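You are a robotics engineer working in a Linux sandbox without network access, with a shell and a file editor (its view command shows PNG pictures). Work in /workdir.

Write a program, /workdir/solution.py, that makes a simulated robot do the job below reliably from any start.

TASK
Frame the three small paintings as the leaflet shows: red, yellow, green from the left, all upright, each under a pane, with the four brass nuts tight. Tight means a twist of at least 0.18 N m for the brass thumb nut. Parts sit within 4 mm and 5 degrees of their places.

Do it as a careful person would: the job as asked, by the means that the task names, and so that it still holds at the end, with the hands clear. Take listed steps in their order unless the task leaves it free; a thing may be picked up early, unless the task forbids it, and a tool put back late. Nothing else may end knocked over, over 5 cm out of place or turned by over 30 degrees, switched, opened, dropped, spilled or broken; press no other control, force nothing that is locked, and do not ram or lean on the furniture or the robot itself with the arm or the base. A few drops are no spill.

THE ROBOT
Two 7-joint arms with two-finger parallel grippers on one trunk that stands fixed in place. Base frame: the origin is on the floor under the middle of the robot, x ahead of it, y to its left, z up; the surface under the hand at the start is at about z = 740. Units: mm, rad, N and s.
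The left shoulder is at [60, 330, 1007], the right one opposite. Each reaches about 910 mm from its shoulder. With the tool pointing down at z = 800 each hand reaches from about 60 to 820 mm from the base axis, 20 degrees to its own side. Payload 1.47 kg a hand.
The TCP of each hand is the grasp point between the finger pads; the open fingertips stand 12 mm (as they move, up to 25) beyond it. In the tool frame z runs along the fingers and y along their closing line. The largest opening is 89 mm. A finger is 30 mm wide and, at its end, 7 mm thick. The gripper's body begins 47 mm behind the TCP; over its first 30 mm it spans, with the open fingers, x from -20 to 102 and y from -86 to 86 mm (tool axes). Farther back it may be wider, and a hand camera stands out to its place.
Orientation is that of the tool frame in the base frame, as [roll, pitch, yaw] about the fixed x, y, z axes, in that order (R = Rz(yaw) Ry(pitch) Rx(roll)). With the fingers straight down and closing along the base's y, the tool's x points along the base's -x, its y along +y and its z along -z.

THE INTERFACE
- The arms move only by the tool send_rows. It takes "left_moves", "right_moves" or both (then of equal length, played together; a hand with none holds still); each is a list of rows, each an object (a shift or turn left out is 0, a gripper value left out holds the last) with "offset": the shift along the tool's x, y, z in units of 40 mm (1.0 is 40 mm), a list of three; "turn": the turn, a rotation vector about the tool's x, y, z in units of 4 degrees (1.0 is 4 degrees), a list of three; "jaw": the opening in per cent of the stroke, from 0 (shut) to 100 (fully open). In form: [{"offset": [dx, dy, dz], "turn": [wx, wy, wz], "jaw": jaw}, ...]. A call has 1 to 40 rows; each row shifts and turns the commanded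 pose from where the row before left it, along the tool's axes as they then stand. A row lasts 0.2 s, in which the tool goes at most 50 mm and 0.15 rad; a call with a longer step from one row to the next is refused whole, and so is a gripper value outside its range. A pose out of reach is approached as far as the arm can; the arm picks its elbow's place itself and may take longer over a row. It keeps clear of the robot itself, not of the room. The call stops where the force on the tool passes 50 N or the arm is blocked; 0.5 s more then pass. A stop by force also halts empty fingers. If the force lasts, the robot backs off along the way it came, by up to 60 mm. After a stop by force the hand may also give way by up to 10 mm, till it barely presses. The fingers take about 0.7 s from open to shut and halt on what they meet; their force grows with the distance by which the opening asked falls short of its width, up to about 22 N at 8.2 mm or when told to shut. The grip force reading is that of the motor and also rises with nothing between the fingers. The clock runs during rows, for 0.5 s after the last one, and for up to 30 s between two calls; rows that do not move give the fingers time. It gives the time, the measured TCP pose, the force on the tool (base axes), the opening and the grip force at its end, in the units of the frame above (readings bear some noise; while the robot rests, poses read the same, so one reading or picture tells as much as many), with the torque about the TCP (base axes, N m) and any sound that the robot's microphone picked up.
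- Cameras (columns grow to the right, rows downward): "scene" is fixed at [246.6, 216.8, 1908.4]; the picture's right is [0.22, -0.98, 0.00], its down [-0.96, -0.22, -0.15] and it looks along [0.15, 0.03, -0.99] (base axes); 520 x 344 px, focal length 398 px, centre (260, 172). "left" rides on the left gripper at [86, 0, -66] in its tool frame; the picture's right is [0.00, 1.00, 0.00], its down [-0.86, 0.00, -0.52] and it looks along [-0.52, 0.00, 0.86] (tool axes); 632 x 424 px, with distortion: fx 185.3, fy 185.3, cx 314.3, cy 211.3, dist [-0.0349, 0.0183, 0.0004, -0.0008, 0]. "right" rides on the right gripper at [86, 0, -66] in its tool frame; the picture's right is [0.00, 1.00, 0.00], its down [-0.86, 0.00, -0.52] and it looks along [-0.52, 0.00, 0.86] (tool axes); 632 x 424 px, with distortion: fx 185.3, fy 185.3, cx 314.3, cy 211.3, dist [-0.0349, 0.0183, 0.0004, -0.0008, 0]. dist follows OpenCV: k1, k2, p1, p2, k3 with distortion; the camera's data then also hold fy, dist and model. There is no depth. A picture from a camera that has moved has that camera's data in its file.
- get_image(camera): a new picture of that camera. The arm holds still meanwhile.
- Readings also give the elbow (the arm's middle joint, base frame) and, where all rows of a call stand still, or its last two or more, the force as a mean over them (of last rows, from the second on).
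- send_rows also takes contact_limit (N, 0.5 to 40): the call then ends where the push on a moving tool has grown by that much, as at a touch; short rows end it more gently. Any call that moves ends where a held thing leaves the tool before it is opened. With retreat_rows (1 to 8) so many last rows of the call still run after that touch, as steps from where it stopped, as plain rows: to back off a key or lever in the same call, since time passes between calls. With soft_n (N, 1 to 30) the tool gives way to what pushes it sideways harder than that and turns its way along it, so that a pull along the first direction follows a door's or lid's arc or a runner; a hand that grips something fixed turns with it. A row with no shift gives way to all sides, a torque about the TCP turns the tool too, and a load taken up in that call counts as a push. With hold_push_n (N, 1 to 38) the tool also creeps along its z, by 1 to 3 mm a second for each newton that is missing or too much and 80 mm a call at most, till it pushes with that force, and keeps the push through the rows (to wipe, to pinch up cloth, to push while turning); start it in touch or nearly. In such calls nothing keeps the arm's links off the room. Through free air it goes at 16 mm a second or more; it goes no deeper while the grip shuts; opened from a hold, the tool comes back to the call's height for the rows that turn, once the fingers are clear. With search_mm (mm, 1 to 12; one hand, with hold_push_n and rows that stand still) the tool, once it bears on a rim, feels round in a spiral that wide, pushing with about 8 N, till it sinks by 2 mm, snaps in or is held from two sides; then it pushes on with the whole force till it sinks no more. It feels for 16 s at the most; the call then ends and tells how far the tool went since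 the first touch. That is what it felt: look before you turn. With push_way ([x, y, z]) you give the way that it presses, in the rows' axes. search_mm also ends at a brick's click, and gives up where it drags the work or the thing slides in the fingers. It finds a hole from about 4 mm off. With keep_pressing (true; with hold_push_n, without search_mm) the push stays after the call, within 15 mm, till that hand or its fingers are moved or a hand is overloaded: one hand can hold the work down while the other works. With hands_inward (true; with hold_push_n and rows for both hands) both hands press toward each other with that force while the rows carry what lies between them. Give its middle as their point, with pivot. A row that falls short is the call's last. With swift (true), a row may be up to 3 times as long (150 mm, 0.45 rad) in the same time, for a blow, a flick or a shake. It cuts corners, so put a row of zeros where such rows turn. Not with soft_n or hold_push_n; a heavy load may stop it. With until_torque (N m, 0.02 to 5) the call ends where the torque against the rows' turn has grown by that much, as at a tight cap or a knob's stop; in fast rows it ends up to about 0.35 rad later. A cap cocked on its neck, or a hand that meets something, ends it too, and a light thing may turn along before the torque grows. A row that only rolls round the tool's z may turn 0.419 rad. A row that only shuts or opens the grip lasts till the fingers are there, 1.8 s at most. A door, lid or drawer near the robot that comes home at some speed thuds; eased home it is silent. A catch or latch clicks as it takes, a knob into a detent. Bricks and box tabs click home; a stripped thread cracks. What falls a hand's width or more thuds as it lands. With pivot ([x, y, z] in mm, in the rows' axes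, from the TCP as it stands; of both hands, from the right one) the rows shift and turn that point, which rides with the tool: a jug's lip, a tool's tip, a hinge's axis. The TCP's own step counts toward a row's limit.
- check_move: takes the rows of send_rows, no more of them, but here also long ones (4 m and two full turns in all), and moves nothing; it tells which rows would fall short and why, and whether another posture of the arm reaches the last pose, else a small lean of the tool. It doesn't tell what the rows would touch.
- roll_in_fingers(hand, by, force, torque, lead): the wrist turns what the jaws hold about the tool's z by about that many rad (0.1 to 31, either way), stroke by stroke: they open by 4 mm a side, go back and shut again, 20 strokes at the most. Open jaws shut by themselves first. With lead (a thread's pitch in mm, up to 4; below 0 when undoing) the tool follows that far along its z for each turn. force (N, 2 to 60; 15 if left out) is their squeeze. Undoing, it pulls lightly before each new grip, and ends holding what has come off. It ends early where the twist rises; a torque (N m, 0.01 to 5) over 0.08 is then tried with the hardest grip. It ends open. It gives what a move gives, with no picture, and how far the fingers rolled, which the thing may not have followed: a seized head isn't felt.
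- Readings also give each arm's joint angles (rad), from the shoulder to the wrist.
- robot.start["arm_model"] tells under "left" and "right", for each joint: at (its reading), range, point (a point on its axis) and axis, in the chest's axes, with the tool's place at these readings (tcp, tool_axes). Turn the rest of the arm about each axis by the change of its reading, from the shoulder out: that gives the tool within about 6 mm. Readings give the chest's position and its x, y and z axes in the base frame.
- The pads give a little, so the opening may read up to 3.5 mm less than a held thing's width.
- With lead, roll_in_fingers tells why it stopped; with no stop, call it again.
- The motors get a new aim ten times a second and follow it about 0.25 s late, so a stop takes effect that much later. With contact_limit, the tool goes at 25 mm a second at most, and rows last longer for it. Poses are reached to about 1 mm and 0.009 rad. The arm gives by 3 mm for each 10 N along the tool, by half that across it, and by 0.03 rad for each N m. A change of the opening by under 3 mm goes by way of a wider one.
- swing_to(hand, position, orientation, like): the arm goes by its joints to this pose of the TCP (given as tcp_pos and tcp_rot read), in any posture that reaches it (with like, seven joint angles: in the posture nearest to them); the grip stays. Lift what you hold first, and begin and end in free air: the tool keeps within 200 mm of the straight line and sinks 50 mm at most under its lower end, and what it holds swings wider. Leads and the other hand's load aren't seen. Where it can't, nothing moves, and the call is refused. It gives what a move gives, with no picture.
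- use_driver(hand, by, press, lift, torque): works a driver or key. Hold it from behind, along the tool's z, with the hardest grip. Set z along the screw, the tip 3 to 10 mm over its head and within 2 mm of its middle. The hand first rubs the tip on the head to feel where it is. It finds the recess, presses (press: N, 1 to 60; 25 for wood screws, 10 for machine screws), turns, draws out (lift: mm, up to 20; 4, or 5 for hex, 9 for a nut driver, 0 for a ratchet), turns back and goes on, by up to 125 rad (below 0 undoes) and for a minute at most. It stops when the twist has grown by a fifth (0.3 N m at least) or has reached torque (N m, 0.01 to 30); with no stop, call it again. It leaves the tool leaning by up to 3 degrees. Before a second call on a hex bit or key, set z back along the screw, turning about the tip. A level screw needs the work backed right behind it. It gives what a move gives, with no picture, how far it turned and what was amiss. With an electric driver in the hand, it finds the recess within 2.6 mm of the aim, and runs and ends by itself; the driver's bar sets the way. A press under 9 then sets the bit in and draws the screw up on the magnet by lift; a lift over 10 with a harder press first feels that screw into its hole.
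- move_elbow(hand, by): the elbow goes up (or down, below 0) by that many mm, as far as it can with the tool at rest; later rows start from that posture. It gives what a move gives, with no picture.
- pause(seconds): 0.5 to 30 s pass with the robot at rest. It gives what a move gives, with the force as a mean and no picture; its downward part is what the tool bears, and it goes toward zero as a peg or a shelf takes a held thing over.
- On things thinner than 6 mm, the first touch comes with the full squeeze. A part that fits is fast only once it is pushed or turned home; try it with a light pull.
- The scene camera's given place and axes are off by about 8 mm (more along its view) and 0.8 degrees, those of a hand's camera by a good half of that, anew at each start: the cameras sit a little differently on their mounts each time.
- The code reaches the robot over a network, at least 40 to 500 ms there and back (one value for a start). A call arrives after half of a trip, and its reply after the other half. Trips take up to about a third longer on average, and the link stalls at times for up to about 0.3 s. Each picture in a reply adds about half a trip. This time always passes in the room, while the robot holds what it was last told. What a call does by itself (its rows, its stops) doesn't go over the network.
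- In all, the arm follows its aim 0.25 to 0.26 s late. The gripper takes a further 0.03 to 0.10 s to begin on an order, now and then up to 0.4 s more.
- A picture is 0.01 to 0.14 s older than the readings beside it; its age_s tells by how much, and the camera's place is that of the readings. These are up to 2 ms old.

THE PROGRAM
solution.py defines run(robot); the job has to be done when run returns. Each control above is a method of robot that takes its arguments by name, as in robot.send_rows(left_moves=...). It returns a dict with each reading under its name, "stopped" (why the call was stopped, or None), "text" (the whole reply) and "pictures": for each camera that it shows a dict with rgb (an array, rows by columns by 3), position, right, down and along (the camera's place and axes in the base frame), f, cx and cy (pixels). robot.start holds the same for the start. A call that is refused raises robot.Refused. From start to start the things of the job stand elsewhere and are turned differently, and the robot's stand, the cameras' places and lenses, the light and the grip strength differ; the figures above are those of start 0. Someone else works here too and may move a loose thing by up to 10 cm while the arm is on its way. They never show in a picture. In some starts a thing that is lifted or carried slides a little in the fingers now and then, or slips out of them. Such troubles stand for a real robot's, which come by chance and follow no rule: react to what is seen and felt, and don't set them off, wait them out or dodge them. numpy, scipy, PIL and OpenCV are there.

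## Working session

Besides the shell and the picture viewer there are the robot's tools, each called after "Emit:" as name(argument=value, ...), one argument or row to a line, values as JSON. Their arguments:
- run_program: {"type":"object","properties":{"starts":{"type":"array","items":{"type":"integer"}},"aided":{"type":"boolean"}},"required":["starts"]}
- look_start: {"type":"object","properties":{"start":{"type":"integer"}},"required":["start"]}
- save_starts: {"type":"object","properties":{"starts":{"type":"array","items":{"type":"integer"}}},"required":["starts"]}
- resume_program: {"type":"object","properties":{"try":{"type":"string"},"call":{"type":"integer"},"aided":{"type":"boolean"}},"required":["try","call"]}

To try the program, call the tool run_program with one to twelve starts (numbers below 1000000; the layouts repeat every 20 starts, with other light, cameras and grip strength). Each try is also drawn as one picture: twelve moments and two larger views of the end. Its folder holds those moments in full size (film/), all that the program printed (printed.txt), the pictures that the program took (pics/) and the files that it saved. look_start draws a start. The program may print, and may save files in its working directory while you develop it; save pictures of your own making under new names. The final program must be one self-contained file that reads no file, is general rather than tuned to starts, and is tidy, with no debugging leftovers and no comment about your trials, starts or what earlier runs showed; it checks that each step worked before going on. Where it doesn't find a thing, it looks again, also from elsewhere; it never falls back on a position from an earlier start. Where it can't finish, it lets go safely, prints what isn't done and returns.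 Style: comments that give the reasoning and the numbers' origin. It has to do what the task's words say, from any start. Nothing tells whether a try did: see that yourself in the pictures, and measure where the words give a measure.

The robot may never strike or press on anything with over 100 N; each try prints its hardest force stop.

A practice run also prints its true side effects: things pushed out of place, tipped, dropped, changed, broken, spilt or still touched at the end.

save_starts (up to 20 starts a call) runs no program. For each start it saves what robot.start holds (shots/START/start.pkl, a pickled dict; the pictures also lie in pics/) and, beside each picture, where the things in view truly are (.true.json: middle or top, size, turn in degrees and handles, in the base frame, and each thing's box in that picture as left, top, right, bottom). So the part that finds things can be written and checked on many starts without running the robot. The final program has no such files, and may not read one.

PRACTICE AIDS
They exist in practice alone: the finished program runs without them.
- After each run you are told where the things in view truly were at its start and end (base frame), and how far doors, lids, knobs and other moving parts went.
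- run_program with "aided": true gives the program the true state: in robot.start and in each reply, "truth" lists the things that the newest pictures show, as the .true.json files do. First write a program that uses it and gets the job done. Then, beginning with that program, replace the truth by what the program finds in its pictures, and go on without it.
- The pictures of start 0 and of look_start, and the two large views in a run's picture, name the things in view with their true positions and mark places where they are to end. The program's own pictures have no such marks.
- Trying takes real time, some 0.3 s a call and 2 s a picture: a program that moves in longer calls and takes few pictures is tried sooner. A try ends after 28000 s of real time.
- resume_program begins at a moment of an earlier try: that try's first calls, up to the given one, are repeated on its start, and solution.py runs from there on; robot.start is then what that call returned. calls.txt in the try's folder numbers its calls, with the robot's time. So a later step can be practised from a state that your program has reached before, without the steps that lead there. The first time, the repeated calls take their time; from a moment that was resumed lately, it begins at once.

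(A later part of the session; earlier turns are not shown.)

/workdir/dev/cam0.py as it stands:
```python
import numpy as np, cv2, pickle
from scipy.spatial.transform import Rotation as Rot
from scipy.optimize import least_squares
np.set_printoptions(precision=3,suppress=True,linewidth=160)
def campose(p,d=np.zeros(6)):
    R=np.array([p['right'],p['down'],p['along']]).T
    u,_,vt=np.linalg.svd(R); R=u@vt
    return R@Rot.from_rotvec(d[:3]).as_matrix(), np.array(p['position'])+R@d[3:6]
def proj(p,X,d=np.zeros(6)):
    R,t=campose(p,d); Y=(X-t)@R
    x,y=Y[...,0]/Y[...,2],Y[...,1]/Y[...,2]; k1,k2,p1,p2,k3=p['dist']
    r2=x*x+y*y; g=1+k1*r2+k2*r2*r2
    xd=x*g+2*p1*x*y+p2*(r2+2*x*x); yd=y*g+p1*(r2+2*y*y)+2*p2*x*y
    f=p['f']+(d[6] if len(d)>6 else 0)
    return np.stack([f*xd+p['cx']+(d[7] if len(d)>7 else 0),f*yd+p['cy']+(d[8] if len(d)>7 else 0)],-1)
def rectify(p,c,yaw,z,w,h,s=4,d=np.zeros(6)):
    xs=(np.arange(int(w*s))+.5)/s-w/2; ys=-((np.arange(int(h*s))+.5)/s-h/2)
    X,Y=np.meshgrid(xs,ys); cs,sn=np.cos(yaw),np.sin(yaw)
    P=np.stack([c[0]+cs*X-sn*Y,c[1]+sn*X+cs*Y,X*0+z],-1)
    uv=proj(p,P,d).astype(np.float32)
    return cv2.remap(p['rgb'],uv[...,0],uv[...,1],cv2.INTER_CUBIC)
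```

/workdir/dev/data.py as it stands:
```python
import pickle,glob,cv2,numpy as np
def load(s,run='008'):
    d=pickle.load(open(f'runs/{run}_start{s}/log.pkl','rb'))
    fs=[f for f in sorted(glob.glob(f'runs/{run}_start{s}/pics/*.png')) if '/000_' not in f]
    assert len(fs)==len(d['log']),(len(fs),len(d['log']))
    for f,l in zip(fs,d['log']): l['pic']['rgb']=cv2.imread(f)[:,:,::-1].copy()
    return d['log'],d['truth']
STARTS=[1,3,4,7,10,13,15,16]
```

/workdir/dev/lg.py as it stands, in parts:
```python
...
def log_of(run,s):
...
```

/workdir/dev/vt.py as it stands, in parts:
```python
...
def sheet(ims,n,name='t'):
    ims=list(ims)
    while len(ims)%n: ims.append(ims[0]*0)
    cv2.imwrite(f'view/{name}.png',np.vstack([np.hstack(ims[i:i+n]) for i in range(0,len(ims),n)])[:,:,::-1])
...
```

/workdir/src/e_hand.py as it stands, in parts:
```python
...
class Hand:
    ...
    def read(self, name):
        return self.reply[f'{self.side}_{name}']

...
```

```bash
cd /workdir; cat src/h_job.py; cat dev/hook.py dev/tr.py dev/lg.py dev/ed.py dev/build.py
```

```text
# ---------------------------------------------------------------------------
# The job
# ---------------------------------------------------------------------------

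TIGHT = 0.27                 # N m: half as much again as is asked for
# Where a part is tried, in mm beside its seat: the arm's own scatter often does it at the second go.
TRIES = [(0, 0), (0, 0), (0.7, 0), (-0.7, 0), (0, 0.7), (0, -0.7)]


class Job(Scout):

    def do(self):
        self.survey()
        for step in STEPS:
            failures = 0
            while any(seat not in self.room.filled for seat in step):
                try:
                    self.make_workable()
                    self.fill(*self.choose([seat for seat in step if seat not in self.room.filled]))
                except Trouble as trouble:
                    failures += 1
                    if failures > 3 + 2 * len(step):
                        raise
                    print(f'Trying again: {trouble}.')
                    self.empty_hands()

    def choose(self, seats):
        """The part and seat that are easiest to bring together."""
        room = self.room
        for shape in dict.fromkeys(seat.shape for seat in seats):
            if not any(part.shape is shape for part in room.loose):
                # A pane is hard to see from afar, but is likely to lie near where the paintings lay.
                self.search(shape, room.rests[-1].pose if room.rests else room.frame)
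        pairs = [(part, seat) for seat in seats for part in room.loose if part.shape is seat.shape]
        return min(pairs, key=lambda pair: room.direct(*pair).cost)

    def fill(self, part, seat):
        """Bring the part into its seat, if need be by way of the table and the other hand."""
        room = self.room
        for _ in range(5):
            self.find_again(part, room.plan(part, seat))
            if seat.holds(room.frame, part.pose) and part.shape is not NUT:
                break
            move = room.plan(part, seat)
            if np.isinf(move.cost):
                raise Trouble(f'no hand can bring the {part.shape.name} to its place')
            self.pick(part, move)
            if move.seat is None:
                self.set_down(move.hand, move.goal)
                continue
            self.insert(move.hand, seat, inverse(room.frame) @ move.goal)
            if part.shape is NUT:
                self.tighten(move.hand, seat)
                break
            if part.shape.holds is PLATE_HOLDS:
                self.bed_down(move.hand, seat)
                break
        else:
            raise Trouble(f'the {part.shape.name} does not go into its place')
        room.loose.remove(part)
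        room.filled.append(seat)

    def find_again(self, part, move):
        """A close look by the hand that is likely to take the part."""
        hand = self.use(move.hand or self.nearest_hand(part.pose))
        if not self.inspect(hand, part, part.pose @ move.grip.tool if move.hand else None):
            self.room.loose.remove(part)
            self.search(part.shape, part.pose)
            raise Trouble(f'a {part.shape.name} was not where it had been')

    # -- taking and putting down --

    def pick(self, part, move):
        hand, grip, shape = self.use(move.hand), move.grip, part.shape
        fingers = finger_points(grip.width)
        self.travel(hand, part.pose @ grip.tool @ pose((0, 0, -shape.depth - 22)), grip.width + 14)
        fit = refine([Fit(shape.edges, part.pose, (2, 2, 0.3, 0.5, 0.5, 1))], [hand.view()], (4, 2.5, 1.5, 1.0))
        if fit.support < 0.3:
            raise Trouble(f'the {shape.name} has moved')
        part.pose = fit.pose
        goal = part.pose @ grip.tool
        hand.align(goal @ pose((0, 0, -shape.depth - 2)), fingers, 0.9, 1.0)
        short = hand.feel(goal[:3, 3] - hand.tool()[:3, 3], 4)
        if hand.reply['stopped'] and short > max(1.2, shape.depth - 5.5):
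            hand.rise(15)
            raise Trouble(f'the fingers met something beside the {shape.name}')
        if shape.depth < 6:
            hand.align(goal, fingers, 1.5, 0.35, tries=5)
        hand.jaw(0)
        if abs(hand.read('width') - grip.width) > 3:
            hand.jaw(grip.width + 14)
            raise Trouble(f'the fingers did not close on the {shape.name} as they should')
        # The pads centre the part and square it up; along them it stays as it lay.
        slip = inverse(hand.tool()) @ goal
        hand.part, hand.grip_width = part, hand.read('width')
        hand.held = pose(slip[:3, 3] * (1, 0, 1), tilt=turn_of(slip) * (0, 1, 0)) @ inverse(grip.tool)
        if lean_of(part.pose) < 4 and apart(part.pose, self.room.frame) > 170:
            self.room.rests.append(Part(shape, pose(part.pose[:3, 3], yaw_of(part.pose))))
        hand.go(pose(8 * UP) @ hand.tool(), step=4.0, rest=0)

    def set_down(self, hand, where):
        """Lower the held part until it, or a fingertip, touches."""
        goal = where @ inverse(hand.held)
        self.travel(hand, pose(20 * UP) @ goal)
        hand.align(pose(8 * UP) @ goal, finger_points(hand.grip_width), 1.5, 2.0)
        hand.feel(-16 * UP, 3)
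        hand.release()

    def empty_hands(self):
        for hand in self.hands:
            if hand.part:
                grip = Grip(hand.part.shape, 0, 0, 0)
                grip.tool = inverse(hand.held)
                move = self.room.by_way_of_table(hand.part, None, [Move(0, hand, grip)])
                try:
                    self.set_down(hand, move.goal if move.hand else hand.part.pose)
                except Trouble as trouble:
                    print(f'While putting a part down: {trouble}.')

    # -- seating --

    def sight(self, hand, placed):
        """One picture of the held part and the frame, from beside the seat so that the frame shows."""
        shape, room = hand.part.shape, self.room
        for _ in range(2):
            tool = room.frame @ placed @ inverse(hand.held)
            view = self.look(self.use(hand), tool @ pose((-45, 0, -40 if shape is MOUNT else 0)))
            # Between the pads a part can slide along x and z and turn about y; little else.
            turn = abs(hand.held[:3, :3].T)
            belief = np.r_[turn @ (1.5, 0.3, 0.5), turn @ (0.7, 2, 0.7)]
            for looseness, radii in ((1, (3, 2, 1.5, 1.0)), (3, (10, 7, 4, 2.5, 1.5, 1.0))):
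                fit = refine([Fit(shape.edges, view.tool @ hand.held, belief * looseness)], [view], radii)
                if fit.support > shape.least:
                    hand.held = inverse(view.tool) @ fit.pose
                    break
            if self.track_frame([view], [(view.tool @ hand.held, shape.solid)]):
                return
            self.search_frame(hand)
        raise Trouble('the frame is not where it was')

    def insert(self, hand, seat, placed):
        """Lower the held part into the seat (placed: its pose there, in the frame's axes) and let go.

        The play is 1 mm and the arm is good to half of that, so a part that stops on a rim or a stud
        is lifted and tried again.
        """
        shape, room = seat.shape, self.room

        def height():
            return (inverse(room.frame) @ hand.tool() @ hand.held)[2, 3]

        for _ in range(3):
            self.sight(hand, placed)
            outline = corners(hand.held, shape.solid)
            tool = room.frame @ placed @ inverse(hand.held)
            if np.isinf(room.pose_cost(hand, pose((-3, 0, 0)) @ tool, hand.grip_width)) and hand.stretch(tool) > REACH + 5:
                raise Trouble(f'the place of the {shape.name} is out of reach')
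            # The fingers stop on the frame; a plate drops the rest of the way. A nut stays on top of its stud.
            below_tips = apply(tool, finger_points(hand.grip_width))[:, 2].min() - (room.frame @ placed)[2, 3]
            end = STUD_TOP - 1 if shape is NUT else max(placed[2, 3], FRAME_TOP - below_tips)
            start = max(seat.entry, end) + (3 if shape.size[0] > 100 else 2)
            self.travel(hand, pose((start + 8 - placed[2, 3]) * UP) @ tool)
            for aside in TRIES:
                shift = np.r_[aside, start - placed[2, 3]] + 0.3 * seat.lean_to
                hand.align(room.frame @ pose(shift) @ placed @ inverse(hand.held), outline, 0.45, 1.0)
                hand.feel((end - 1.5 - height()) * UP, 2.5)
                if end + 1.5 < height() < seat.entry - 5:
                    # It is on the studs, and rubs on them or on its neighbour.
                    hand.go(pose(room.frame[:3, :3] @ seat.lean_to * 0.7 + UP) @ hand.tool(), rest=0)
                    hand.feel((end - 1.5 - height()) * UP, 7)
                if height() < end + (0.8 if shape.holds is PLATE_HOLDS else 1.7):
                    if shape is not NUT:
                        hand.release()
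                    return
                hand.go(pose((start - height()) * UP) @ hand.tool(), step=8.0, rest=0)
        raise Trouble(f'the {shape.name} does not go into its place')

    def bed_down(self, hand, seat):
        """See by touch that a plate lies flat in its pocket. One that hangs on the rim is pushed in."""
        room, shape = self.room, seat.shape
        top = room.frame @ seat.pose @ pose(shape.size[2] * UP)
        reach = hand.tool()[:3, 3] - top[:3, 3]
        tool = tool_pose(top[:3, 3] + reach * (1, 1, 0), yaw_of(hand.tool() @ DOWN))
        for attempt in range(5):
            excess = self.touch(hand, tool) - seat.pose[2, 3] - shape.size[2]
            if abs(excess + 0.4) < 1.1:          # a light plate gives by about 0.4 mm under the fingers
                return
            if excess < 0:
                raise Trouble(f'the {shape.name} is not in its pocket')
            # Fingers that shut just above the frame, down to the plate's size, centre it over the pocket.
            width, yaws = (shape.size[1], (0, 180)) if attempt % 2 else (shape.size[0], (90, 270))
            tools = [room.frame @ tool_pose((seat.pose[0, 3], 0, FRAME_TOP + 0.5 + fingertip(width)), yaw) for yaw in yaws]
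            squeeze = hand.within_reach(min(tools, key=lambda tool: room.pose_cost(hand, tool, width)))
            self.travel(hand, pose(14 * UP) @ squeeze, width + 12)
            hand.align(pose(5 * UP) @ squeeze, finger_points(width), 0.5, 1.5)
            if hand.feel(squeeze[:3, 3] - hand.tool()[:3, 3], 3) < 1.5:
                hand.jaw(width - 1)
                hand.jaw(width + 12)
        raise Trouble(f'the {shape.name} does not lie flat in its pocket')

    def tighten(self, hand, seat):
        """Run the held nut down its stud: 7 turns of a thread of 1 mm pitch."""
        part, hand.part = hand.part, None
        part.pose = hand.tool() @ hand.held
        for _ in range(4):
            hand.reply = self.robot.roll_in_fingers(hand=hand.side, by=25.0, lead=1.0, torque=TIGHT)
            if hand.reply['stopped']:
                break
        top = self.room.frame @ seat.pose @ pose(NUT.size[2] * UP)
        excess = self.touch(hand, tool_pose(top[:3, 3], yaw_of(hand.tool() @ DOWN))) - RAIL_TOP - NUT.size[2]
        if abs(excess) > 1.5:
            raise Trouble('the nut did not run down its stud')

    # -- moving the frame --

    def make_workable(self):
        """If a stud is out of both hands' reach, or too near the leaflet, slide the frame a little."""
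        room = self.room
        if room.workable(room.frame):
            return
        shift, swept, blocking = room.frame_shift()
        for part in blocking:
            self.find_again(part, Move(np.inf))
            move = room.by_way_of_table(part, None, keep_free=widened(swept[:, :2], 10))
            if np.isinf(move.cost):
                raise Trouble(f'there is no other place for the {part.shape.name} that lies before the frame')
            self.pick(part, move)
            self.set_down(move.hand, move.goal)
        hand = self.use(self.nearest_hand(room.frame))
        aim = room.frame[:3, 3] + shift
        self.locate_frame(hand)
        body = Part(FRAME, room.frame)
        grip = min(grips_of(FRAME), key=lambda grip: sum(
            room.pose_cost(hand, pose(by) @ room.frame @ grip.tool, grip.width) for by in (0 * shift, shift)) + grip.cost)
        goal = body.pose @ grip.tool
        self.travel(hand, pose(25 * UP) @ goal, grip.width + 14)
        hand.align(pose((FRAME.depth + 2) * UP) @ goal, finger_points(grip.width), 1.2, 1.0)
        if hand.feel(goal[:3, 3] - hand.tool()[:3, 3], 4) > FRAME.depth - 3.2:
            raise Trouble('the fingers found no hold on the frame')
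        hand.jaw(0)
        before = hand.tool()
        hand.feel((aim - room.frame[:3, 3]) * (1, 1, 0), 15)
        room.frame = pose((hand.tool() - before)[:3, 3] * (1, 1, 0)) @ room.frame
        hand.jaw(grip.width + 14)
        self.locate_frame(hand)

    def finish(self):
        self.empty_hands()
        for hand in self.hands:
            self.park(hand)


def run(robot):
    job = Job(robot)
    try:
        job.do()
    except (Trouble, robot.Refused) as trouble:
        missing = [seat.shape.name for step in STEPS for seat in step if seat not in job.room.filled]
        print(f'Stopped: {trouble}. Not in place: {", ".join(missing)}.')
    else:
        print('The three paintings are framed and the four nuts are tight.')
    job.finish()


# ======================= development hook (not part of the final program) =======================
import pickle, time, traceback, sys, functools
np.set_printoptions(precision=2, suppress=True, linewidth=220)
LOG = []; TRUTH = {}; STATE = dict(job=None, depth=0, stack=[])
NAMES = {'frame back': FRAME, 'window mount': MOUNT, 'acrylic pane': PANE, 'brass thumb nut': NUT, 'short frame rail': SHORT_RAIL,
         'long frame rail': LONG_RAIL, **{p.name: p for p in PAINTINGS}}
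LINES = []
def say(*a):
    job = STATE['job']; t = max(h.reply['clock'] for h in job.hands) if job else 0
    LINES.append('%6.1f ' % t + '  ' * len(STATE['stack']) + ' '.join(str(x) for x in a))
def P(w): return '(%.1f %.1f %.1f y%.1f t%.1f)' % (*w[:3, 3], yaw_of(w), lean_of(w))
def vs(shape, w):
    ts = [t for t in (LOG[-1]['truth'] or []) if NAMES.get(t['name']) is shape] if LOG else []
    if not ts: return ''
    c = apply(w, (25 if shape is FRAME else shape.size[2] / 2) * UP); t = min(ts, key=lambda t: np.linalg.norm(c - t['centre']))
    m = 360 if shape in PAINTINGS else 180
    return 'TRUE-ERR %s yaw %.1f tilt %d' % ((c - t['centre']).round(1), 0 if shape is NUT else (yaw_of(w) - t['yaw'] + m / 2) % m - m / 2, t['tilt'])
def wrap(cls, name, before=None, after=None):
    f = getattr(cls, name)
    @functools.wraps(f)
    def g(self, *a, **k):
        if before: say(name, before(self, *a, **k))
        STATE['stack'].append(name)
        try: r = f(self, *a, **k)
        except Trouble as e:
            say('TROUBLE', e); raise
        finally: STATE['stack'].pop()
        if after:
            m = after(self, r, *a, **k)
            if m is not None: say(name, '->', m)
        return r
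    setattr(cls, name, g)
def _view(self):
    r = self.robot.get_image(camera=self.side); pic = r['pictures'][self.side]
    v = View(pic, self.camera, self.tool(), self.read('width')); job = STATE['job']
    LOG.append(dict(side=self.side, pic={k: x for k, x in pic.items() if k != 'rgb'}, tool=self.tool(), width=self.read('width'), truth=r.get('truth'),
                    stack=list(STATE['stack']), corr=self.camera.correction.copy(), off=self.camera.offset(), frame=job.room.frame,
                    held=(self.part.shape.name, self.held.copy()) if self.part else None, filled=[(s.shape.name, s.pose) for s in job.room.filled],
                    loose=[(p.shape.name, p.pose) for p in job.room.loose], leaflet=job.room.leaflet))
    v.number = len(LOG)
    return v
Hand.view = _view
_refine = refine
def refine(fits, views, radii=(6, 4, 2.5, 1.5, 1.0), camera=None):
    f = _refine(fits, views, radii, camera)
    if STATE['stack'] and STATE['stack'][-1] in ('pick', 'sight', 'track_frame'):
        d = inverse(f.start) @ f.pose
        say('fit', f.edges[0].material, '#', [v.number for v in views], 'sup %.2f n %d' % (f.support, f.count), 'moved', d[:3, 3], turn_of(d))
    return f
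_measure = measure
def measure(shape, views, guess, screens):
    f = _measure(shape, views, guess, screens); say('measure #', [v.number for v in views], P(f.pose), 'sup %.2f n %d' % (f.support, f.count), vs(shape, f.pose)); return f
_send = Hand.send
def send(self, rows, **o):
    try: return _send(self, rows, **o)
    finally:
        j = self.read('joint angles'); st = self.reply['stopped']
        extra = [l for l in self.reply['text'].split('\n') if any(w in l for w in ('sound', 'hear', 'leant', 'short'))]
        if (st and 'as much as was asked' not in st) or extra or abs(j[6]) > 2.85 and self.reply['clock'] > 15: say('!!', self.side, st, extra, j, P(self.tool() @ DOWN))
Hand.send = send
_align = Hand.align
def align(self, goal, points, *a, **k):
    t = self.reply['clock']; _align(self, goal, points, *a, **k); e = inverse(goal) @ self.tool()
    say('align %.1fs' % (self.reply['clock'] - t), 'miss %.2f' % np.linalg.norm(apply(goal, points) - apply(self.tool(), points), axis=1).max(), e[:3, 3], turn_of(e))
Hand.align = align
wrap(Hand, 'feel', after=lambda s, r, way, force: 'left %.1f of %.1f tips %.1f part %s F %s T %s %s' % (r, np.linalg.norm(way), s.tips(), (s.tool() @ s.held)[:3, 3].round(1) if s.part else '', s.read('wrist_force'), s.read('torque'), 'stop' if s.reply['stopped'] else ''))
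wrap(Hand, 'jaw', after=lambda s, r, w: '%.0f: w %.1f f %.0f tips %.1f F %s' % (w, s.read('width'), s.read('gripper_force'), s.tips(), s.read('wrist_force')))
wrap(Job, 'calibrate', lambda s, h, b: h.side, lambda s, r, h, b: '%s %s %s %s' % (h.camera.correction[:3, 3], turn_of(h.camera.correction), P(s.room.frame), vs(FRAME, s.room.frame)))
wrap(Job, 'feel_height', None, lambda s, r, h, v: '%s %s %s' % (h.camera.correction[:3, 3], P(s.room.frame), vs(FRAME, s.room.frame)))
wrap(Job, 'survey', None, lambda s, r: 'leaflet %s ' % P(s.room.leaflet) + ' '.join(p.shape.name[:5] + P(p.pose) for p in s.room.loose))
wrap(Job, 'track_frame', None, lambda s, r, *a: '%s %s %s' % (r, P(s.room.frame), vs(FRAME, s.room.frame)))
wrap(Hand, 'untwist', lambda s: '%s %s' % (s.side, s.read('joint angles')), lambda s, r: s.read('joint angles')[2] if s.twist() > 8 else None)
wrap(Job, 'search_frame', lambda s, h: h.side)
wrap(Job, 'locate_frame', lambda s, h: h.side)
wrap(Job, 'inspect', lambda s, h, p, *a: '%s %s %s' % (h.side, p.shape.name, P(p.pose)), lambda s, r, *a: None if r else 'NOT FOUND')
wrap(Job, 'search', lambda s, sh, near: sh.name)
wrap(Job, 'fill', lambda s, p, seat: '===== %s %s' % (p.shape.name, seat.pose[:3, 3]))
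wrap(Job, 'pick', lambda s, p, m: '%s cost %.1f grip %s goal %s %s j %s' % (m.hand.side, m.cost, P(m.grip.tool @ DOWN), P(m.goal), 'seat' if m.seat else 'RELAY', m.hand.read('joint angles')))
wrap(Job, 'set_down', lambda s, h, w: P(w))
wrap(Job, 'sight', None, lambda s, r, h, placed: '%s %s elbow %s' % (P(h.tool() @ h.held), vs(h.part.shape, h.tool() @ h.held), h.read('elbow')))
wrap(Job, 'insert', lambda s, *a: '')
wrap(Job, 'touch', None, lambda s, r, *a: '%.1f' % r)
wrap(Job, 'bed_down', lambda s, *a: '')
wrap(Job, 'tighten', lambda s, *a: '')
wrap(Room, 'frame_shift', None, lambda s, r: '%s blocking %s' % (r[0], [p.shape.name for p in r[2]]))
_run = run
_init = Job.__init__
def __init(self, robot): _init(self, robot); STATE['job'] = self
Job.__init__ = __init
class Spy:
    def __init__(s, r): s.r = r
    def __getattr__(s, n): return getattr(s.r, n)
    def roll_in_fingers(s, **k):
        r = s.r.roll_in_fingers(**k); h = k['hand']
        say('roll', k['by'], r['stopped'], r.get('fingers rolled'), r.get('strokes'), r[h + '_tcp_pos'], r[h + '_joint angles'][6], r[h + '_width'],
            [l for l in r['text'].split('\n') if not l.startswith(('left_', 'right_', 'chest', 'clock', 'stopped', 'fingers', 'strokes', 'truth'))][:6])
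        return r
def run(robot):
    t0 = time.time()
    try: _run(Spy(robot))
    except BaseException: say(traceback.format_exc()); print(traceback.format_exc()[-600:])
    finally:
        say('END real %.0f s' % (time.time() - t0)); print(LINES[-1])
        open('trace.txt', 'w').write('\n'.join(LINES) + '\n'); pickle.dump(LOG, open('log.pkl', 'wb'))
import sys,re,glob
# tr.py run start [from to] [regex to keep | -regex to drop]
run,s=sys.argv[1:3]; a=sys.argv[3:]
t0,t1=(float(a[0]),float(a[1])) if len(a)>1 else (0,1e9); pat=a[-1] if len(a)%2 else '-align|fit dark|insert $|bed_down $'
out=[];last=None
for l in open(f'runs/{run}_start{s}/trace.txt'):
    try: t=float(l[:7])
    except: pass
    if not t0<=t<=t1: continue
    if pat[0]=='-' and re.search(pat[1:],l.rstrip('\n')) or pat[0]!='-' and not re.search(pat,l): continue
    l=re.sub(r' +',' ',l.strip()).replace('TRUE-ERR','E').replace('hand out of reach, approached as far as the arm can','OOR').replace(' (1 is at the shoulder)','').replace(' painting','').replace(' t0.0','').replace(' tilt 0','')
    l=re.sub(r' T \[.*?\]','',l); key=re.sub(r'[-\d.]+','',l)
    if key==last and '!!' in l: continue
    last=key; out.append(l[:190])
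n=70
print('\n'.join(out[:n])); 
if len(out)>n: print('...',len(out)-n,'more')
exec(open('dev/vt.py').read())
import pickle,glob,os
from PIL import Image
class FixCam(Camera):
    def offset(self): return self.off
def log_of(run,s):
    d=glob.glob(f'runs/{run}_start{s}')[0]
    L=pickle.load(open(d+'/log.pkl','rb'))
    fs=[f for f in sorted(glob.glob(d+'/pics/*.png'),key=lambda f:int(os.path.basename(f).split('_')[0])) if not os.path.basename(f).startswith('000_') and 'scene' not in f]
    last={}
    for l in L: last[l['side']]=l
    cams={}
    for side,l in last.items():
        c=FixCam(); c.correction=l['corr']; c.off=l['off']; cams[side]=c
    class Lazy(dict):
        def __missing__(s,k):
            if k=='view':
                s['view']=View(dict(s['pic'],rgb=np.array(Image.open(s['file']).convert('RGB'))),cams[s['side']],s['tool'],s['width']); return s['view']
            raise KeyError(k)
    out=[None]
    for k,(l,f) in enumerate(zip(L,fs)):
        assert l['side'] in f,(k,f)
        l=Lazy(l); l['file']=f; l['n']=k+1; out.append(l)
    return out,cams
def true_of(l,name): return [t for t in l['truth'] if t['name']==name]
def sub(f,a,b,n=1):
    s=open(f).read(); assert s.count(a)>=1,(f,a); open(f,'w').write(s.replace(a,b) if n==0 else s.replace(a,b,n))
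def between(f,a,b,new):
    s=open(f).read(); i=s.index(a); j=s.index(b,i+1) if b else len(s); open(f,'w').write(s[:i]+new+s[j:])
A,B,C,D,E,F,G,H=['src/%s.py'%n for n in 'a_geo b_shapes c_vision d_search e_hand f_room g_scout h_job'.split()]; K='dev/hook.py'
import glob,sys
def source(): return '\n\n'.join(open(f).read() for f in sorted(glob.glob('/workdir/src/*.py')))
if __name__=='__main__':
    s=source()
    if 'final' not in sys.argv: s+=open('/workdir/dev/hook.py').read()+''.join('\n'+a for a in sys.argv[1:])+'\n'
    compile(s,'s','exec'); open('/workdir/solution.py','w').write(s)
```

```bash
cd /workdir; python dev/tr.py 016 9 340 700; echo ------; python dev/tr.py 016 9 700 1500 'roll|tighten|touch|TROUBLE|fill|track|sight|feel|measure'
```

```text
341.6 feel -> left 1.6 of 4.2 tips 764.1 part [543.1 265.4 765.4] F [0.7, 0.0, 0.6] stop
342.7 jaw -> 64: w 64.0 f 0 tips 766.3 F [-0.1, 0.6, 0.2]
349.3 feel -> left 9.0 of 14.0 tips 766.7 part F [0.6, 0.2, 0.9] stop
349.3 touch -> 26.6
355.9 feel -> left 0.3 of 6.6 tips 767.2 part F [-0.5, -0.1, -0.2]
356.9 jaw -> 51: w 51.9 f 1 tips 765.1 F [-0.6, 0.3, 0.6]
358.0 jaw -> 64: w 64.3 f 0 tips 767.5 F [0.3, 0.9, -0.1]
364.6 feel -> left 9.1 of 14.0 tips 766.7 part F [-0.2, 0.3, 0.5] stop
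364.6 touch -> 26.6
373.6 feel -> left 0.6 of 4.4 tips 769.4 part F [-0.2, 0.6, -0.6]
374.6 jaw -> 75: w 74.9 f 0 tips 764.8 F [-0.4, 0.7, -0.4]
375.7 jaw -> 88: w 87.7 f 0 tips 769.3 F [1.1, -0.4, -0.5]
384.2 feel -> left 5.1 of 14.0 tips 763.5 part F [-0.2, -0.2, 0.7] stop
384.2 touch -> 23.4
384.2 search pane
396.9 untwist right [0.003, -0.501, -0.62, 2.372, -0.3, 1.204, -0.443]
402.4 inspect right pane (589.8 -123.8 753.0 y89.2)
406.1 untwist right [-0.052, 0.461, 0.623, 1.758, -0.309, 1.023, 0.691]
409.3 measure # [40, 41] (589.9 -125.1 753.7 y89.8 t1.0) sup 0.61 n 74 E [-0.1 -0.1 -0.3] yaw -0.2
409.3 fill ===== pane [ 0. 0. 20.]
414.1 inspect left pane (589.9 -125.1 753.7 y89.8 t1.0)
420.2 measure # [42, 43] (590.1 -124.7 753.8 y90.0 t0.2) sup 0.75 n 92 E [ 0.1 0.3 -0.2] yaw 0.0
420.2 pick left cost 0.3 grip (0.0 10.0 22.8 y90.0) goal (540.8 183.0 760.1 y88.7) seat j [0.702, 1.045, 0.216, 0.826, -0.195, 1.286, 0.866]
424.3 fit teal # [44] sup 0.86 n 65 moved [-0.14 0.41 -0.14] [ 0.14 -0. -0.11]
428.2 feel -> left -1.2 of 7.0 tips 754.7 part F [0.4, -1.2, -0.9]
432.9 jaw -> 0: w 52.1 f 21 tips 753.8 F [0.7, -0.7, -0.1]
438.2 fit teal # [45] sup 1.00 n 46 moved [ 0.03 -0.15 0.59] [-0.12 -0.52 -0.03]
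438.2 fit brass # [45] sup 0.55 n 101 moved [-0.45 -0.35 0. ] [0. 0. 0.06]
438.2 track_frame -> True (540.5 183.5 740.1 y-91.2) E [-0.5 0.5 0.1] yaw -0.2
438.2 sight -> (496.8 183.5 809.7 y88.8 t1.0) E [-0.2 0.4 -0.3] yaw -0.2 tilt 1 elbow [150.0, 307.3, 1289.0]
444.8 feel -> left 1.5 of 3.5 tips 764.2 part [539.5 183.8 764.8] F [0.5, -0.4, 0.5] stop
445.8 jaw -> 64: w 64.0 f 0 tips 766.5 F [0.1, 0.1, 0.1]
452.2 feel -> left 5.1 of 14.0 tips 763.4 part F [0.4, -0.6, 0.3] stop
452.2 touch -> 23.3
452.2 fill ===== window mount [ 0. 0. 24.]
452.2 inspect left window mount (483.0 452.0 753.0 y-1.2)
466.8 measure # [46, 47] (483.2 452.1 754.4 y-0.6 t0.1) sup 1.00 n 462 E [0.2 0.1 0.4] yaw 0.4
466.8 pick left cost 1.2 grip (-41.0 0.0 24.1 y-90.0) goal (540.5 183.5 764.1 y-91.2) seat j [-0.07, -0.178, -0.222, 2.482, -0.051, 0.833, 1.297]
470.6 fit ivory # [48] sup 1.00 n 131 moved [ 0.08 0.07 -0.24] [ 0.17 0.06 -0.04]
474.7 feel -> left -0.3 of 6.9 tips 754.7 part F [0.0, 0.5, -0.3]
477.4 jaw -> 0: w 36.1 f 21 tips 752.9 F [0.2, 0.6, -0.3]
483.5 fit ivory # [49] sup 0.91 n 88 moved [ 0.19 -0.26 -0.67] [-0.05 0.32 0.17]
483.5 fit brass # [49] sup 0.90 n 91 moved [ 0.39 -0. -0. ] [-0. -0. -0.06]
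483.5 track_frame -> True (540.5 183.1 740.1 y-91.3) E [-0.5 0.1 0.1] yaw -0.3
483.5 sight -> (497.6 184.5 809.4 y-90.7 t0.5) E [-0.4 -0.5 0.4] yaw 0.3 tilt 1 elbow [151.2, 311.1, 1288.2]
495.2 feel -> left 1.0 of 29.7 tips 763.8 part [539.4 183.2 764.7] F [-0.7, 0.6, 0.5]
496.2 jaw -> 48: w 48.5 f 0 tips 764.0 F [0.3, 0.5, 0.0]
496.2 inspect left window mount (539.4 183.2 764.7 y-91.2 t0.2)
501.0 measure # [50, 51] (539.4 183.4 765.0 y-91.3) sup 0.98 n 453 E [ 0.4 0.4 -0. ] yaw -0.3
501.0 fill ===== short rail [-133. 0. 28.]
501.0 inspect left short rail (408.0 -67.0 743.0 y89.0)
516.4 measure # [52, 53] (407.6 -69.8 750.0 y90.1 t4.3) sup 0.74 n 151 E [ 0. 0.3 -0. ] yaw 0.1
516.4 pick left cost 0.0 grip (0.0 0.0 29.1 y0.0) goal (543.5 316.0 768.1 y178.7) seat j [0.421, 0.218, 0.51, 2.157, -0.152, 0.796, -0.564]
521.9 fit wood # [54] sup 0.68 n 69 moved [ 0.4 0.01 -0.21] [ 0.02 -0.47 -0.09]
525.9 feel -> left 1.1 of 12.7 tips 753.2 part F [1.7, 0.2, -0.2]
527.1 jaw -> 0: w 24.5 f 21 tips 752.5 F [0.8, 0.7, -0.1]
533.2 fit wood # [55] sup 0.64 n 48 moved [ 0.12 0.12 -0.4 ] [ 0.74 -0.22 0.02]
533.2 fit ivory # [55] sup 0.93 n 136 moved [ 0.01 -1.15 0. ] [-0. -0. -0.11]
533.2 fit brass # [55] sup 0.54 n 27 moved [0.08 0.23 0. ] [-0. -0. 0.05]
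533.2 track_frame -> True (540.7 183.0 740.1 y-91.2) E [-0.3 -0. 0.1] yaw -0.2
533.2 sight -> (499.7 317.3 809.9 y178.7 t0.9) E [-0.3 0.4 -1.1] yaw -0.3 tilt 4 elbow [139.2, 329.5, 1293.4]
540.6 feel -> left 1.5 of 26.8 tips 772.4 part [543.3 316.5 768.1] F [-0.5, 0.3, -0.3] stop
541.7 jaw -> 36: w 36.4 f 0 tips 773.1 F [-0.5, 0.1, -0.3]
541.7 inspect left short rail (543.3 316.5 768.1 y178.7 t0.5)
546.4 measure # [56, 57] (544.0 316.0 769.2 y178.6 t8.3) sup 0.59 n 119 E [-0. 0. 0.1] yaw -0.4
546.4 pick left cost 0.0 grip (0.0 0.0 29.1 y0.0) goal (543.6 315.9 768.1 y178.8) seat j [-0.066, 0.126, -0.024, 2.166, 0.005, 0.852, -0.115]
552.0 fit wood # [58] sup 0.59 n 59 moved [-0.55 0.36 -0.08] [-0.44 0.29 0.15]
556.0 feel -> left -0.4 of 12.8 tips 769.3 part F [0.5, 0.5, -0.7]
557.2 jaw -> 0: w 24.8 f 21 tips 770.0 F [0.1, -1.9, 2.1]
560.9 fit wood # [59] sup 0.61 n 47 moved [ 0.54 -0.4 -0.39] [-0.55 -0.93 0.06]
... 45 more
------
704.0 feel -> left -0.5 of 13.3 tips 756.2 part F [-1.1, 0.2, 0.6]
711.2 track_frame -> True (540.6 183.2 740.1 y-91.2) E [-0.4 0.2 0.1] yaw -0.2
711.2 sight -> (600.3 226.7 810.8 y-91.4 t0.5) E [ 0.3 -0.2 -1.2] yaw -0.4 elbow [233.5, 312.9, 1249.9]
718.4 feel -> left 1.4 of 19.3 tips 769.9 part [601.3 182.6 767.9] F [-0.6, 0.4, 1.0] stop
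728.8 measure # [78, 79] (601.4 182.2 767.8 y-91.3 t0.7) sup 0.59 n 194 E [ 0.3 0.2 -1.2] yaw -0.3
728.8 fill ===== nut [-133. -60. 42.]
764.3 measure # [80, 81] (406.7 -252.2 746.9 y2.8 t4.9) sup 0.79 n 72 E [-0.2 0.4 0.9] yaw 0.0 tilt 3
777.1 feel -> left 0.2 of 13.0 tips 749.1 part F [-1.1, -0.3, 0.1]
784.2 track_frame -> True (540.4 183.4 740.1 y-91.4) E [-0.6 0.4 0.1] yaw -0.4
784.2 sight -> (459.3 279.9 811.8 y58.9 t1.2) E [ 0.2 -0.2 -0.2] yaw 0.0 tilt 2 elbow [109.1, 328.3, 1303.2]
791.5 feel -> left 1.0 of 4.7 tips 792.2 part [484.2 317.9 788.6] F [0.4, -0.8, -0.3] stop
791.5 tighten
791.5 roll 25.0 None 19.373 7 [484.6, 318.1, 815.4] -2.608 37.8 []
853.7 roll 25.0 None 15.882 6 [484.2, 317.7, 813.3] -2.772 37.8 []
912.8 roll 25.0 the twist at the wrist rose to the torque asked for 2.723 3 [484.4, 318.6, 812.3] -2.117 38.1 []
942.8 feel -> left 6.0 of 14.0 tips 796.0 part F [0.2, -0.3, 0.1] stop
942.8 touch -> 56.0
942.8 fill ===== nut [-133. 60. 42.]
979.0 measure # [84, 85] (306.1 -305.4 740.2 y13.8 t1.3) sup 0.86 n 79 E [-0.8 0.6 0.2] yaw 0.0
995.8 feel -> left -0.4 of 13.0 tips 743.4 part F [0.4, 0.6, -0.4]
1010.0 track_frame -> True (540.5 184.0 740.1 y-91.3) E [-0.5 1. 0.1] yaw -0.3
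1010.0 sight -> (602.6 269.3 807.5 y-91.4 t1.4) E [-0.4 -0.6 -0.6] yaw 0.0 tilt 1 elbow [213.5, 213.9, 1233.0]
1020.4 feel -> left 0.9 of 4.6 tips 791.0 part [603.6 315.7 788.5] F [1.5, 0.0, -3.0] stop
1020.4 tighten
1020.4 roll 25.0 None 20.071 7 [600.8, 316.2, 815.8] -2.609 38.0 []
1083.8 roll 25.0 the twist at the wrist rose to the torque asked for 18.448 8 [601.3, 316.9, 814.6] -1.478 38.7 []
1165.7 feel -> left 6.1 of 14.0 tips 795.9 part F [0.0, 0.4, 0.5] stop
1165.7 touch -> 55.9
1165.7 fill ===== nut [133. -60. 42.]
1188.7 measure # [88, 89] (369.5 -189.6 746.6 y-0.1 t3.3) sup 0.84 n 77 E [-0.2 -0.3 0.6] yaw 0.0
1201.8 feel -> left 0.1 of 12.7 tips 749.5 part F [0.4, 1.2, -0.1]
1207.8 track_frame -> False (540.5 184.0 740.1 y-91.3) E [ 0.5 -1. 0.1] yaw -0.3
1213.4 track_frame -> False (537.5 184.0 740.1 y-92.4) E [-2.5 -1. 0.1] yaw -1.4
1216.0 TROUBLE the frame is not where it was
1216.0 TROUBLE the frame is not where it was
1216.0 TROUBLE the frame is not where it was
1225.2 feel -> left 6.2 of 16.0 tips 743.4 part [409.5 44.2 739.6] F [0.4, 0.5, -0.2] stop
1226.2 fill ===== nut [133. -60. 42.]
1246.9 measure # [95, 96] (409.5 43.6 740.0 y-82.4 t1.1) sup 0.79 n 73 E [-0.4 -0.3 -0. ] yaw 0.0
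1261.1 feel -> left 0.0 of 13.2 tips 743.9 part F [1.5, -1.0, -0.3]
1268.9 track_frame -> False (537.5 184.0 740.1 y-92.4) E [-2.5 -1. 0.1] yaw -1.4
1274.8 track_frame -> False (537.5 184.0 740.1 y-92.4) E [-2.5 -1. 0.1] yaw -1.4
1277.4 TROUBLE the frame is not where it was
1277.4 TROUBLE the frame is not where it was
1277.4 TROUBLE the frame is not where it was
1286.5 feel -> left 5.8 of 16.0 tips 742.8 part [408.1 44.1 739.3] F [-0.3, -0.3, -1.8] stop
1287.6 fill ===== nut [133. -60. 42.]
1309.9 measure # [102, 103] (408.6 42.9 740.4 y-85.0 t1.9) sup 0.82 n 75 E [ 0.4 -0.1 0.4] yaw 0.0
1322.8 feel -> left -0.1 of 13.3 tips 743.9 part F [-1.1, -0.3, 0.1]
1330.9 track_frame -> False (537.5 184.0 740.1 y-90.0) E [-2.5 -1. 0.1] yaw 1.0
1336.7 track_frame -> False (537.5 184.0 740.1 y-92.4) E [-2.5 -1. 0.1] yaw -1.4
1339.3 TROUBLE the frame is not where it was
1339.3 TROUBLE the frame is not where it was
1339.3 TROUBLE the frame is not where it was
1349.9 feel -> left 6.3 of 16.0 tips 743.8 part [408.8 44.3 740.1] F [-0.8, 0.6, -0.1] stop
1350.9 fill ===== nut [133. -60. 42.]
1373.8 measure # [109, 110] (408.7 44.2 739.9 y-89.2 t1.2) sup 0.82 n 75 E [-0.2 0.2 -0.1] yaw 0.0
1387.3 feel -> left 0.9 of 12.8 tips 744.8 part F [-0.3, 1.3, 0.6]
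1395.4 track_frame -> False (537.5 184.0 740.1 y-90.0) E [-2.5 -1. 0.1] yaw 1.0
1401.2 track_frame -> False (537.5 184.0 740.1 y-92.4) E [-2.5 -1. 0.1] yaw -1.4
1403.6 TROUBLE the frame is not where it was
1403.6 TROUBLE the frame is not where it was
1403.6 TROUBLE the frame is not where it was
1412.7 feel -> left 5.5 of 16.0 tips 743.7 part [408.2 43.4 739. ] F [-0.7, -0.4, -0.7] stop
1413.7 fill ===== nut [133. -60. 42.]
1434.6 measure # [116, 117] (408.3 42.4 740.6 y-96.2 t0.9) sup 0.85 n 78 E [ 0.3 -0.5 0.6] yaw 0.0
1449.5 feel -> left -0.1 of 13.0 tips 744.8 part F [-0.5, -0.7, -0.5]
1457.6 track_frame -> False (537.5 184.0 740.1 y-90.0) E [-2.5 -1. 0.1] yaw 1.0
1463.4 track_frame -> False (537.5 184.0 740.1 y-90.0) E [-2.5 -1. 0.1] yaw 1.0
1466.1 TROUBLE the frame is not where it was
... 5 more
```

```bash
cd /workdir; cat dev/vt.py dev/lay.py; ls runs/016_start9 | head; ls runs/016_start9/pics | wc -l
```

```text
import sys,time; sys.path.insert(0,'dev')
from data import *; import build
exec(compile(build.source(),'sol','exec'))
np.set_printoptions(precision=2,suppress=True,linewidth=200)
SH={'frame back':FRAME,'window mount':MOUNT,'acrylic pane':PANE,'brass thumb nut':NUT,'short frame rail':SHORT_RAIL,'long frame rail':LONG_RAIL,**{p.name:p for p in PAINTINGS}}
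def toolpose(read,side):
    T=np.eye(4); T[:3,:3]=Rotation.from_euler('xyz',read[side+'_tcp_rot']).as_matrix(); T[:3,3]=read[side+'_tcp_pos']; return T
def views_of(s,run='008'):
    L,T=load(s,run); cams={'left':Camera(),'right':Camera()}
    for l in L: l['view']=View(l['pic'],cams[l['side']],toolpose(l['read'],l['side']),l['read'][l['side']+'_width'])
    return L,T,cams
def tpose(t):
    return pose((*t['centre'][:2],t['centre'][2]-t['size'][2]/2),t['yaw'])
def draw(view,fits,zoom=3,radius=1.5,crop=None):
    im=cv2.resize(view.lens['rgb'],None,fx=zoom,fy=zoom,interpolation=cv2.INTER_CUBIC); allp=[]
    for f in fits:
        for e in f.edges:
            P,n,q,ok=trace(view,e,f.pose,radius,f.screens)
            if not len(P): continue
            px=view.project(P); allp.append(px)
            for a,b,g,nn in zip(px,q,ok,n):
                c=(0,0,255) if not g else (0,255,0) if abs((a-b)@nn)<.7 else (255,0,255)
                cv2.circle(im,tuple((((a+.5)*zoom-.5)*16).astype(int).tolist()),20,c,-1,cv2.LINE_AA,4)
    if crop:
        c=(np.vstack(allp).mean(0)*zoom).astype(int) if allp else np.array([316,212])*zoom
        x=int(np.clip(c[0]-crop[0]//2,0,im.shape[1]-crop[0])); y=int(np.clip(c[1]-crop[1]//2,0,im.shape[0]-crop[1])); im=im[y:y+crop[1],x:x+crop[0]]
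    return im
def sheet(ims,n,name='t'):
    ims=list(ims)
    while len(ims)%n: ims.append(ims[0]*0)
    cv2.imwrite(f'view/{name}.png',np.vstack([np.hstack(ims[i:i+n]) for i in range(0,len(ims),n)])[:,:,::-1])
def desc(f): return '%s yaw %.2f tilt %s sup %.2f n %d'%(f.pose[:3,3],yaw_of(f.pose),tilt_of(f.pose)[:2],f.support,f.count)
def calib(L,T,cams,show=False):
    for side,names in(('left',('frame back','window mount')),('right',[p.name for p in PAINTINGS])):
        V=[l['view'] for l in L if l['side']==side and l['name'] in('cal','survey')]
        ts=[t for t in T if t['name'] in names]
        F=[Fit(SH[t['name']].edges,tpose(t),LEVEL) for t in ts]; t0=time.time()
        refine(F,V,(8,6,4,2.5,1.5,1,1),cams[side])
        if show:
            print(side,cams[side].correction[:3,3],turn_of(cams[side].correction),'%.1fs'%(time.time()-t0))
            for f,t in zip(F,ts): print('    ',t['name'][:6],f.pose[:3,3]-tpose(t)[:3,3],'%.2f'%((yaw_of(f.pose)-t['yaw']+180)%360-180),'%.2f'%f.support,f.count)
import sys,json; sys.path.insert(0,'dev')
from cam0 import *
def truth(s):
    th={}
    for c in ['scene','left','right']:
        for t in json.load(open(f'shots/{s}/pics/000_{c}.true.json'))['things']: th[(t['name'],tuple(t['centre']))]=t
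    return list(th.values())
if __name__=='__main__':
  ims=[]
  for s in range(20):
    d=pickle.load(open(f'shots/{s}/start.pkl','rb')); T=truth(s)
    f=[t for t in T if t['name']=='frame back'][0]; R=Rot.from_euler('z',f['yaw'],degrees=True).as_matrix()[:2,:2]; c=np.array(f['centre'][:2])
    dist=lambda p:(int(np.hypot(p[0]-60,p[1]-330)),int(np.hypot(p[0]-60,p[1]+330)))
    print(s,'studs',[dist(c+R@[a*133,b*60]) for a in(-1,1) for b in(-1,1)],'pockets',[dist(c+R@[a*82,0]) for a in(-1,0,1)])
    im=rectify(d['pictures']['left'],[600,130],-np.pi/2,740,900,760,.42)
    cv2.putText(im,str(s),(3,15),0,.6,(255,0,0),2)
    for x in range(300,1000,100): cv2.line(im,(0,int((980-x)*.42)),(10,int((980-x)*.42)),(255,0,0))
    ims.append(im)
  cv2.imwrite('view/t.png',np.vstack([np.hstack(ims[i*5:i*5+5]) for i in range(4)])[:,:,::-1])
calls.txt
film
film.png
log.pkl
pics
printed.txt
solution.py
trace.txt
348
```

```bash
cd /workdir; cat > dev/v1.py <<'E'
exec(open('dev/lg.py').read())
L,cams=log_of('016',9)
for n in (82,86,90,91,92,93): print(n,L[n]['stack'],L[n]['side'],L[n]['tool'][:3,3])
ims=[L[n]['view'].lens['rgb'] for n in (82,86,91,92)]
sheet([cv2.resize(i,None,fx=1.4,fy=1.4,interpolation=cv2.INTER_CUBIC) for i in ims],2)
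E
python dev/v1.py
```

```text
82 ['fill', 'pick'] left [ 407.7 -248.5  807.2]
86 ['fill', 'pick'] left [ 307.6 -307.1  802.8]
90 ['fill', 'pick'] left [ 370.5 -187.3  808.1]
91 ['fill', 'insert', 'sight'] left [438.3  31.1 839.2]
92 ['fill', 'insert', 'sight', 'search_frame'] left [522.7 184.2 986.7]
93 ['fill', 'insert', 'sight'] left [431.7  35.5 841.6]
```

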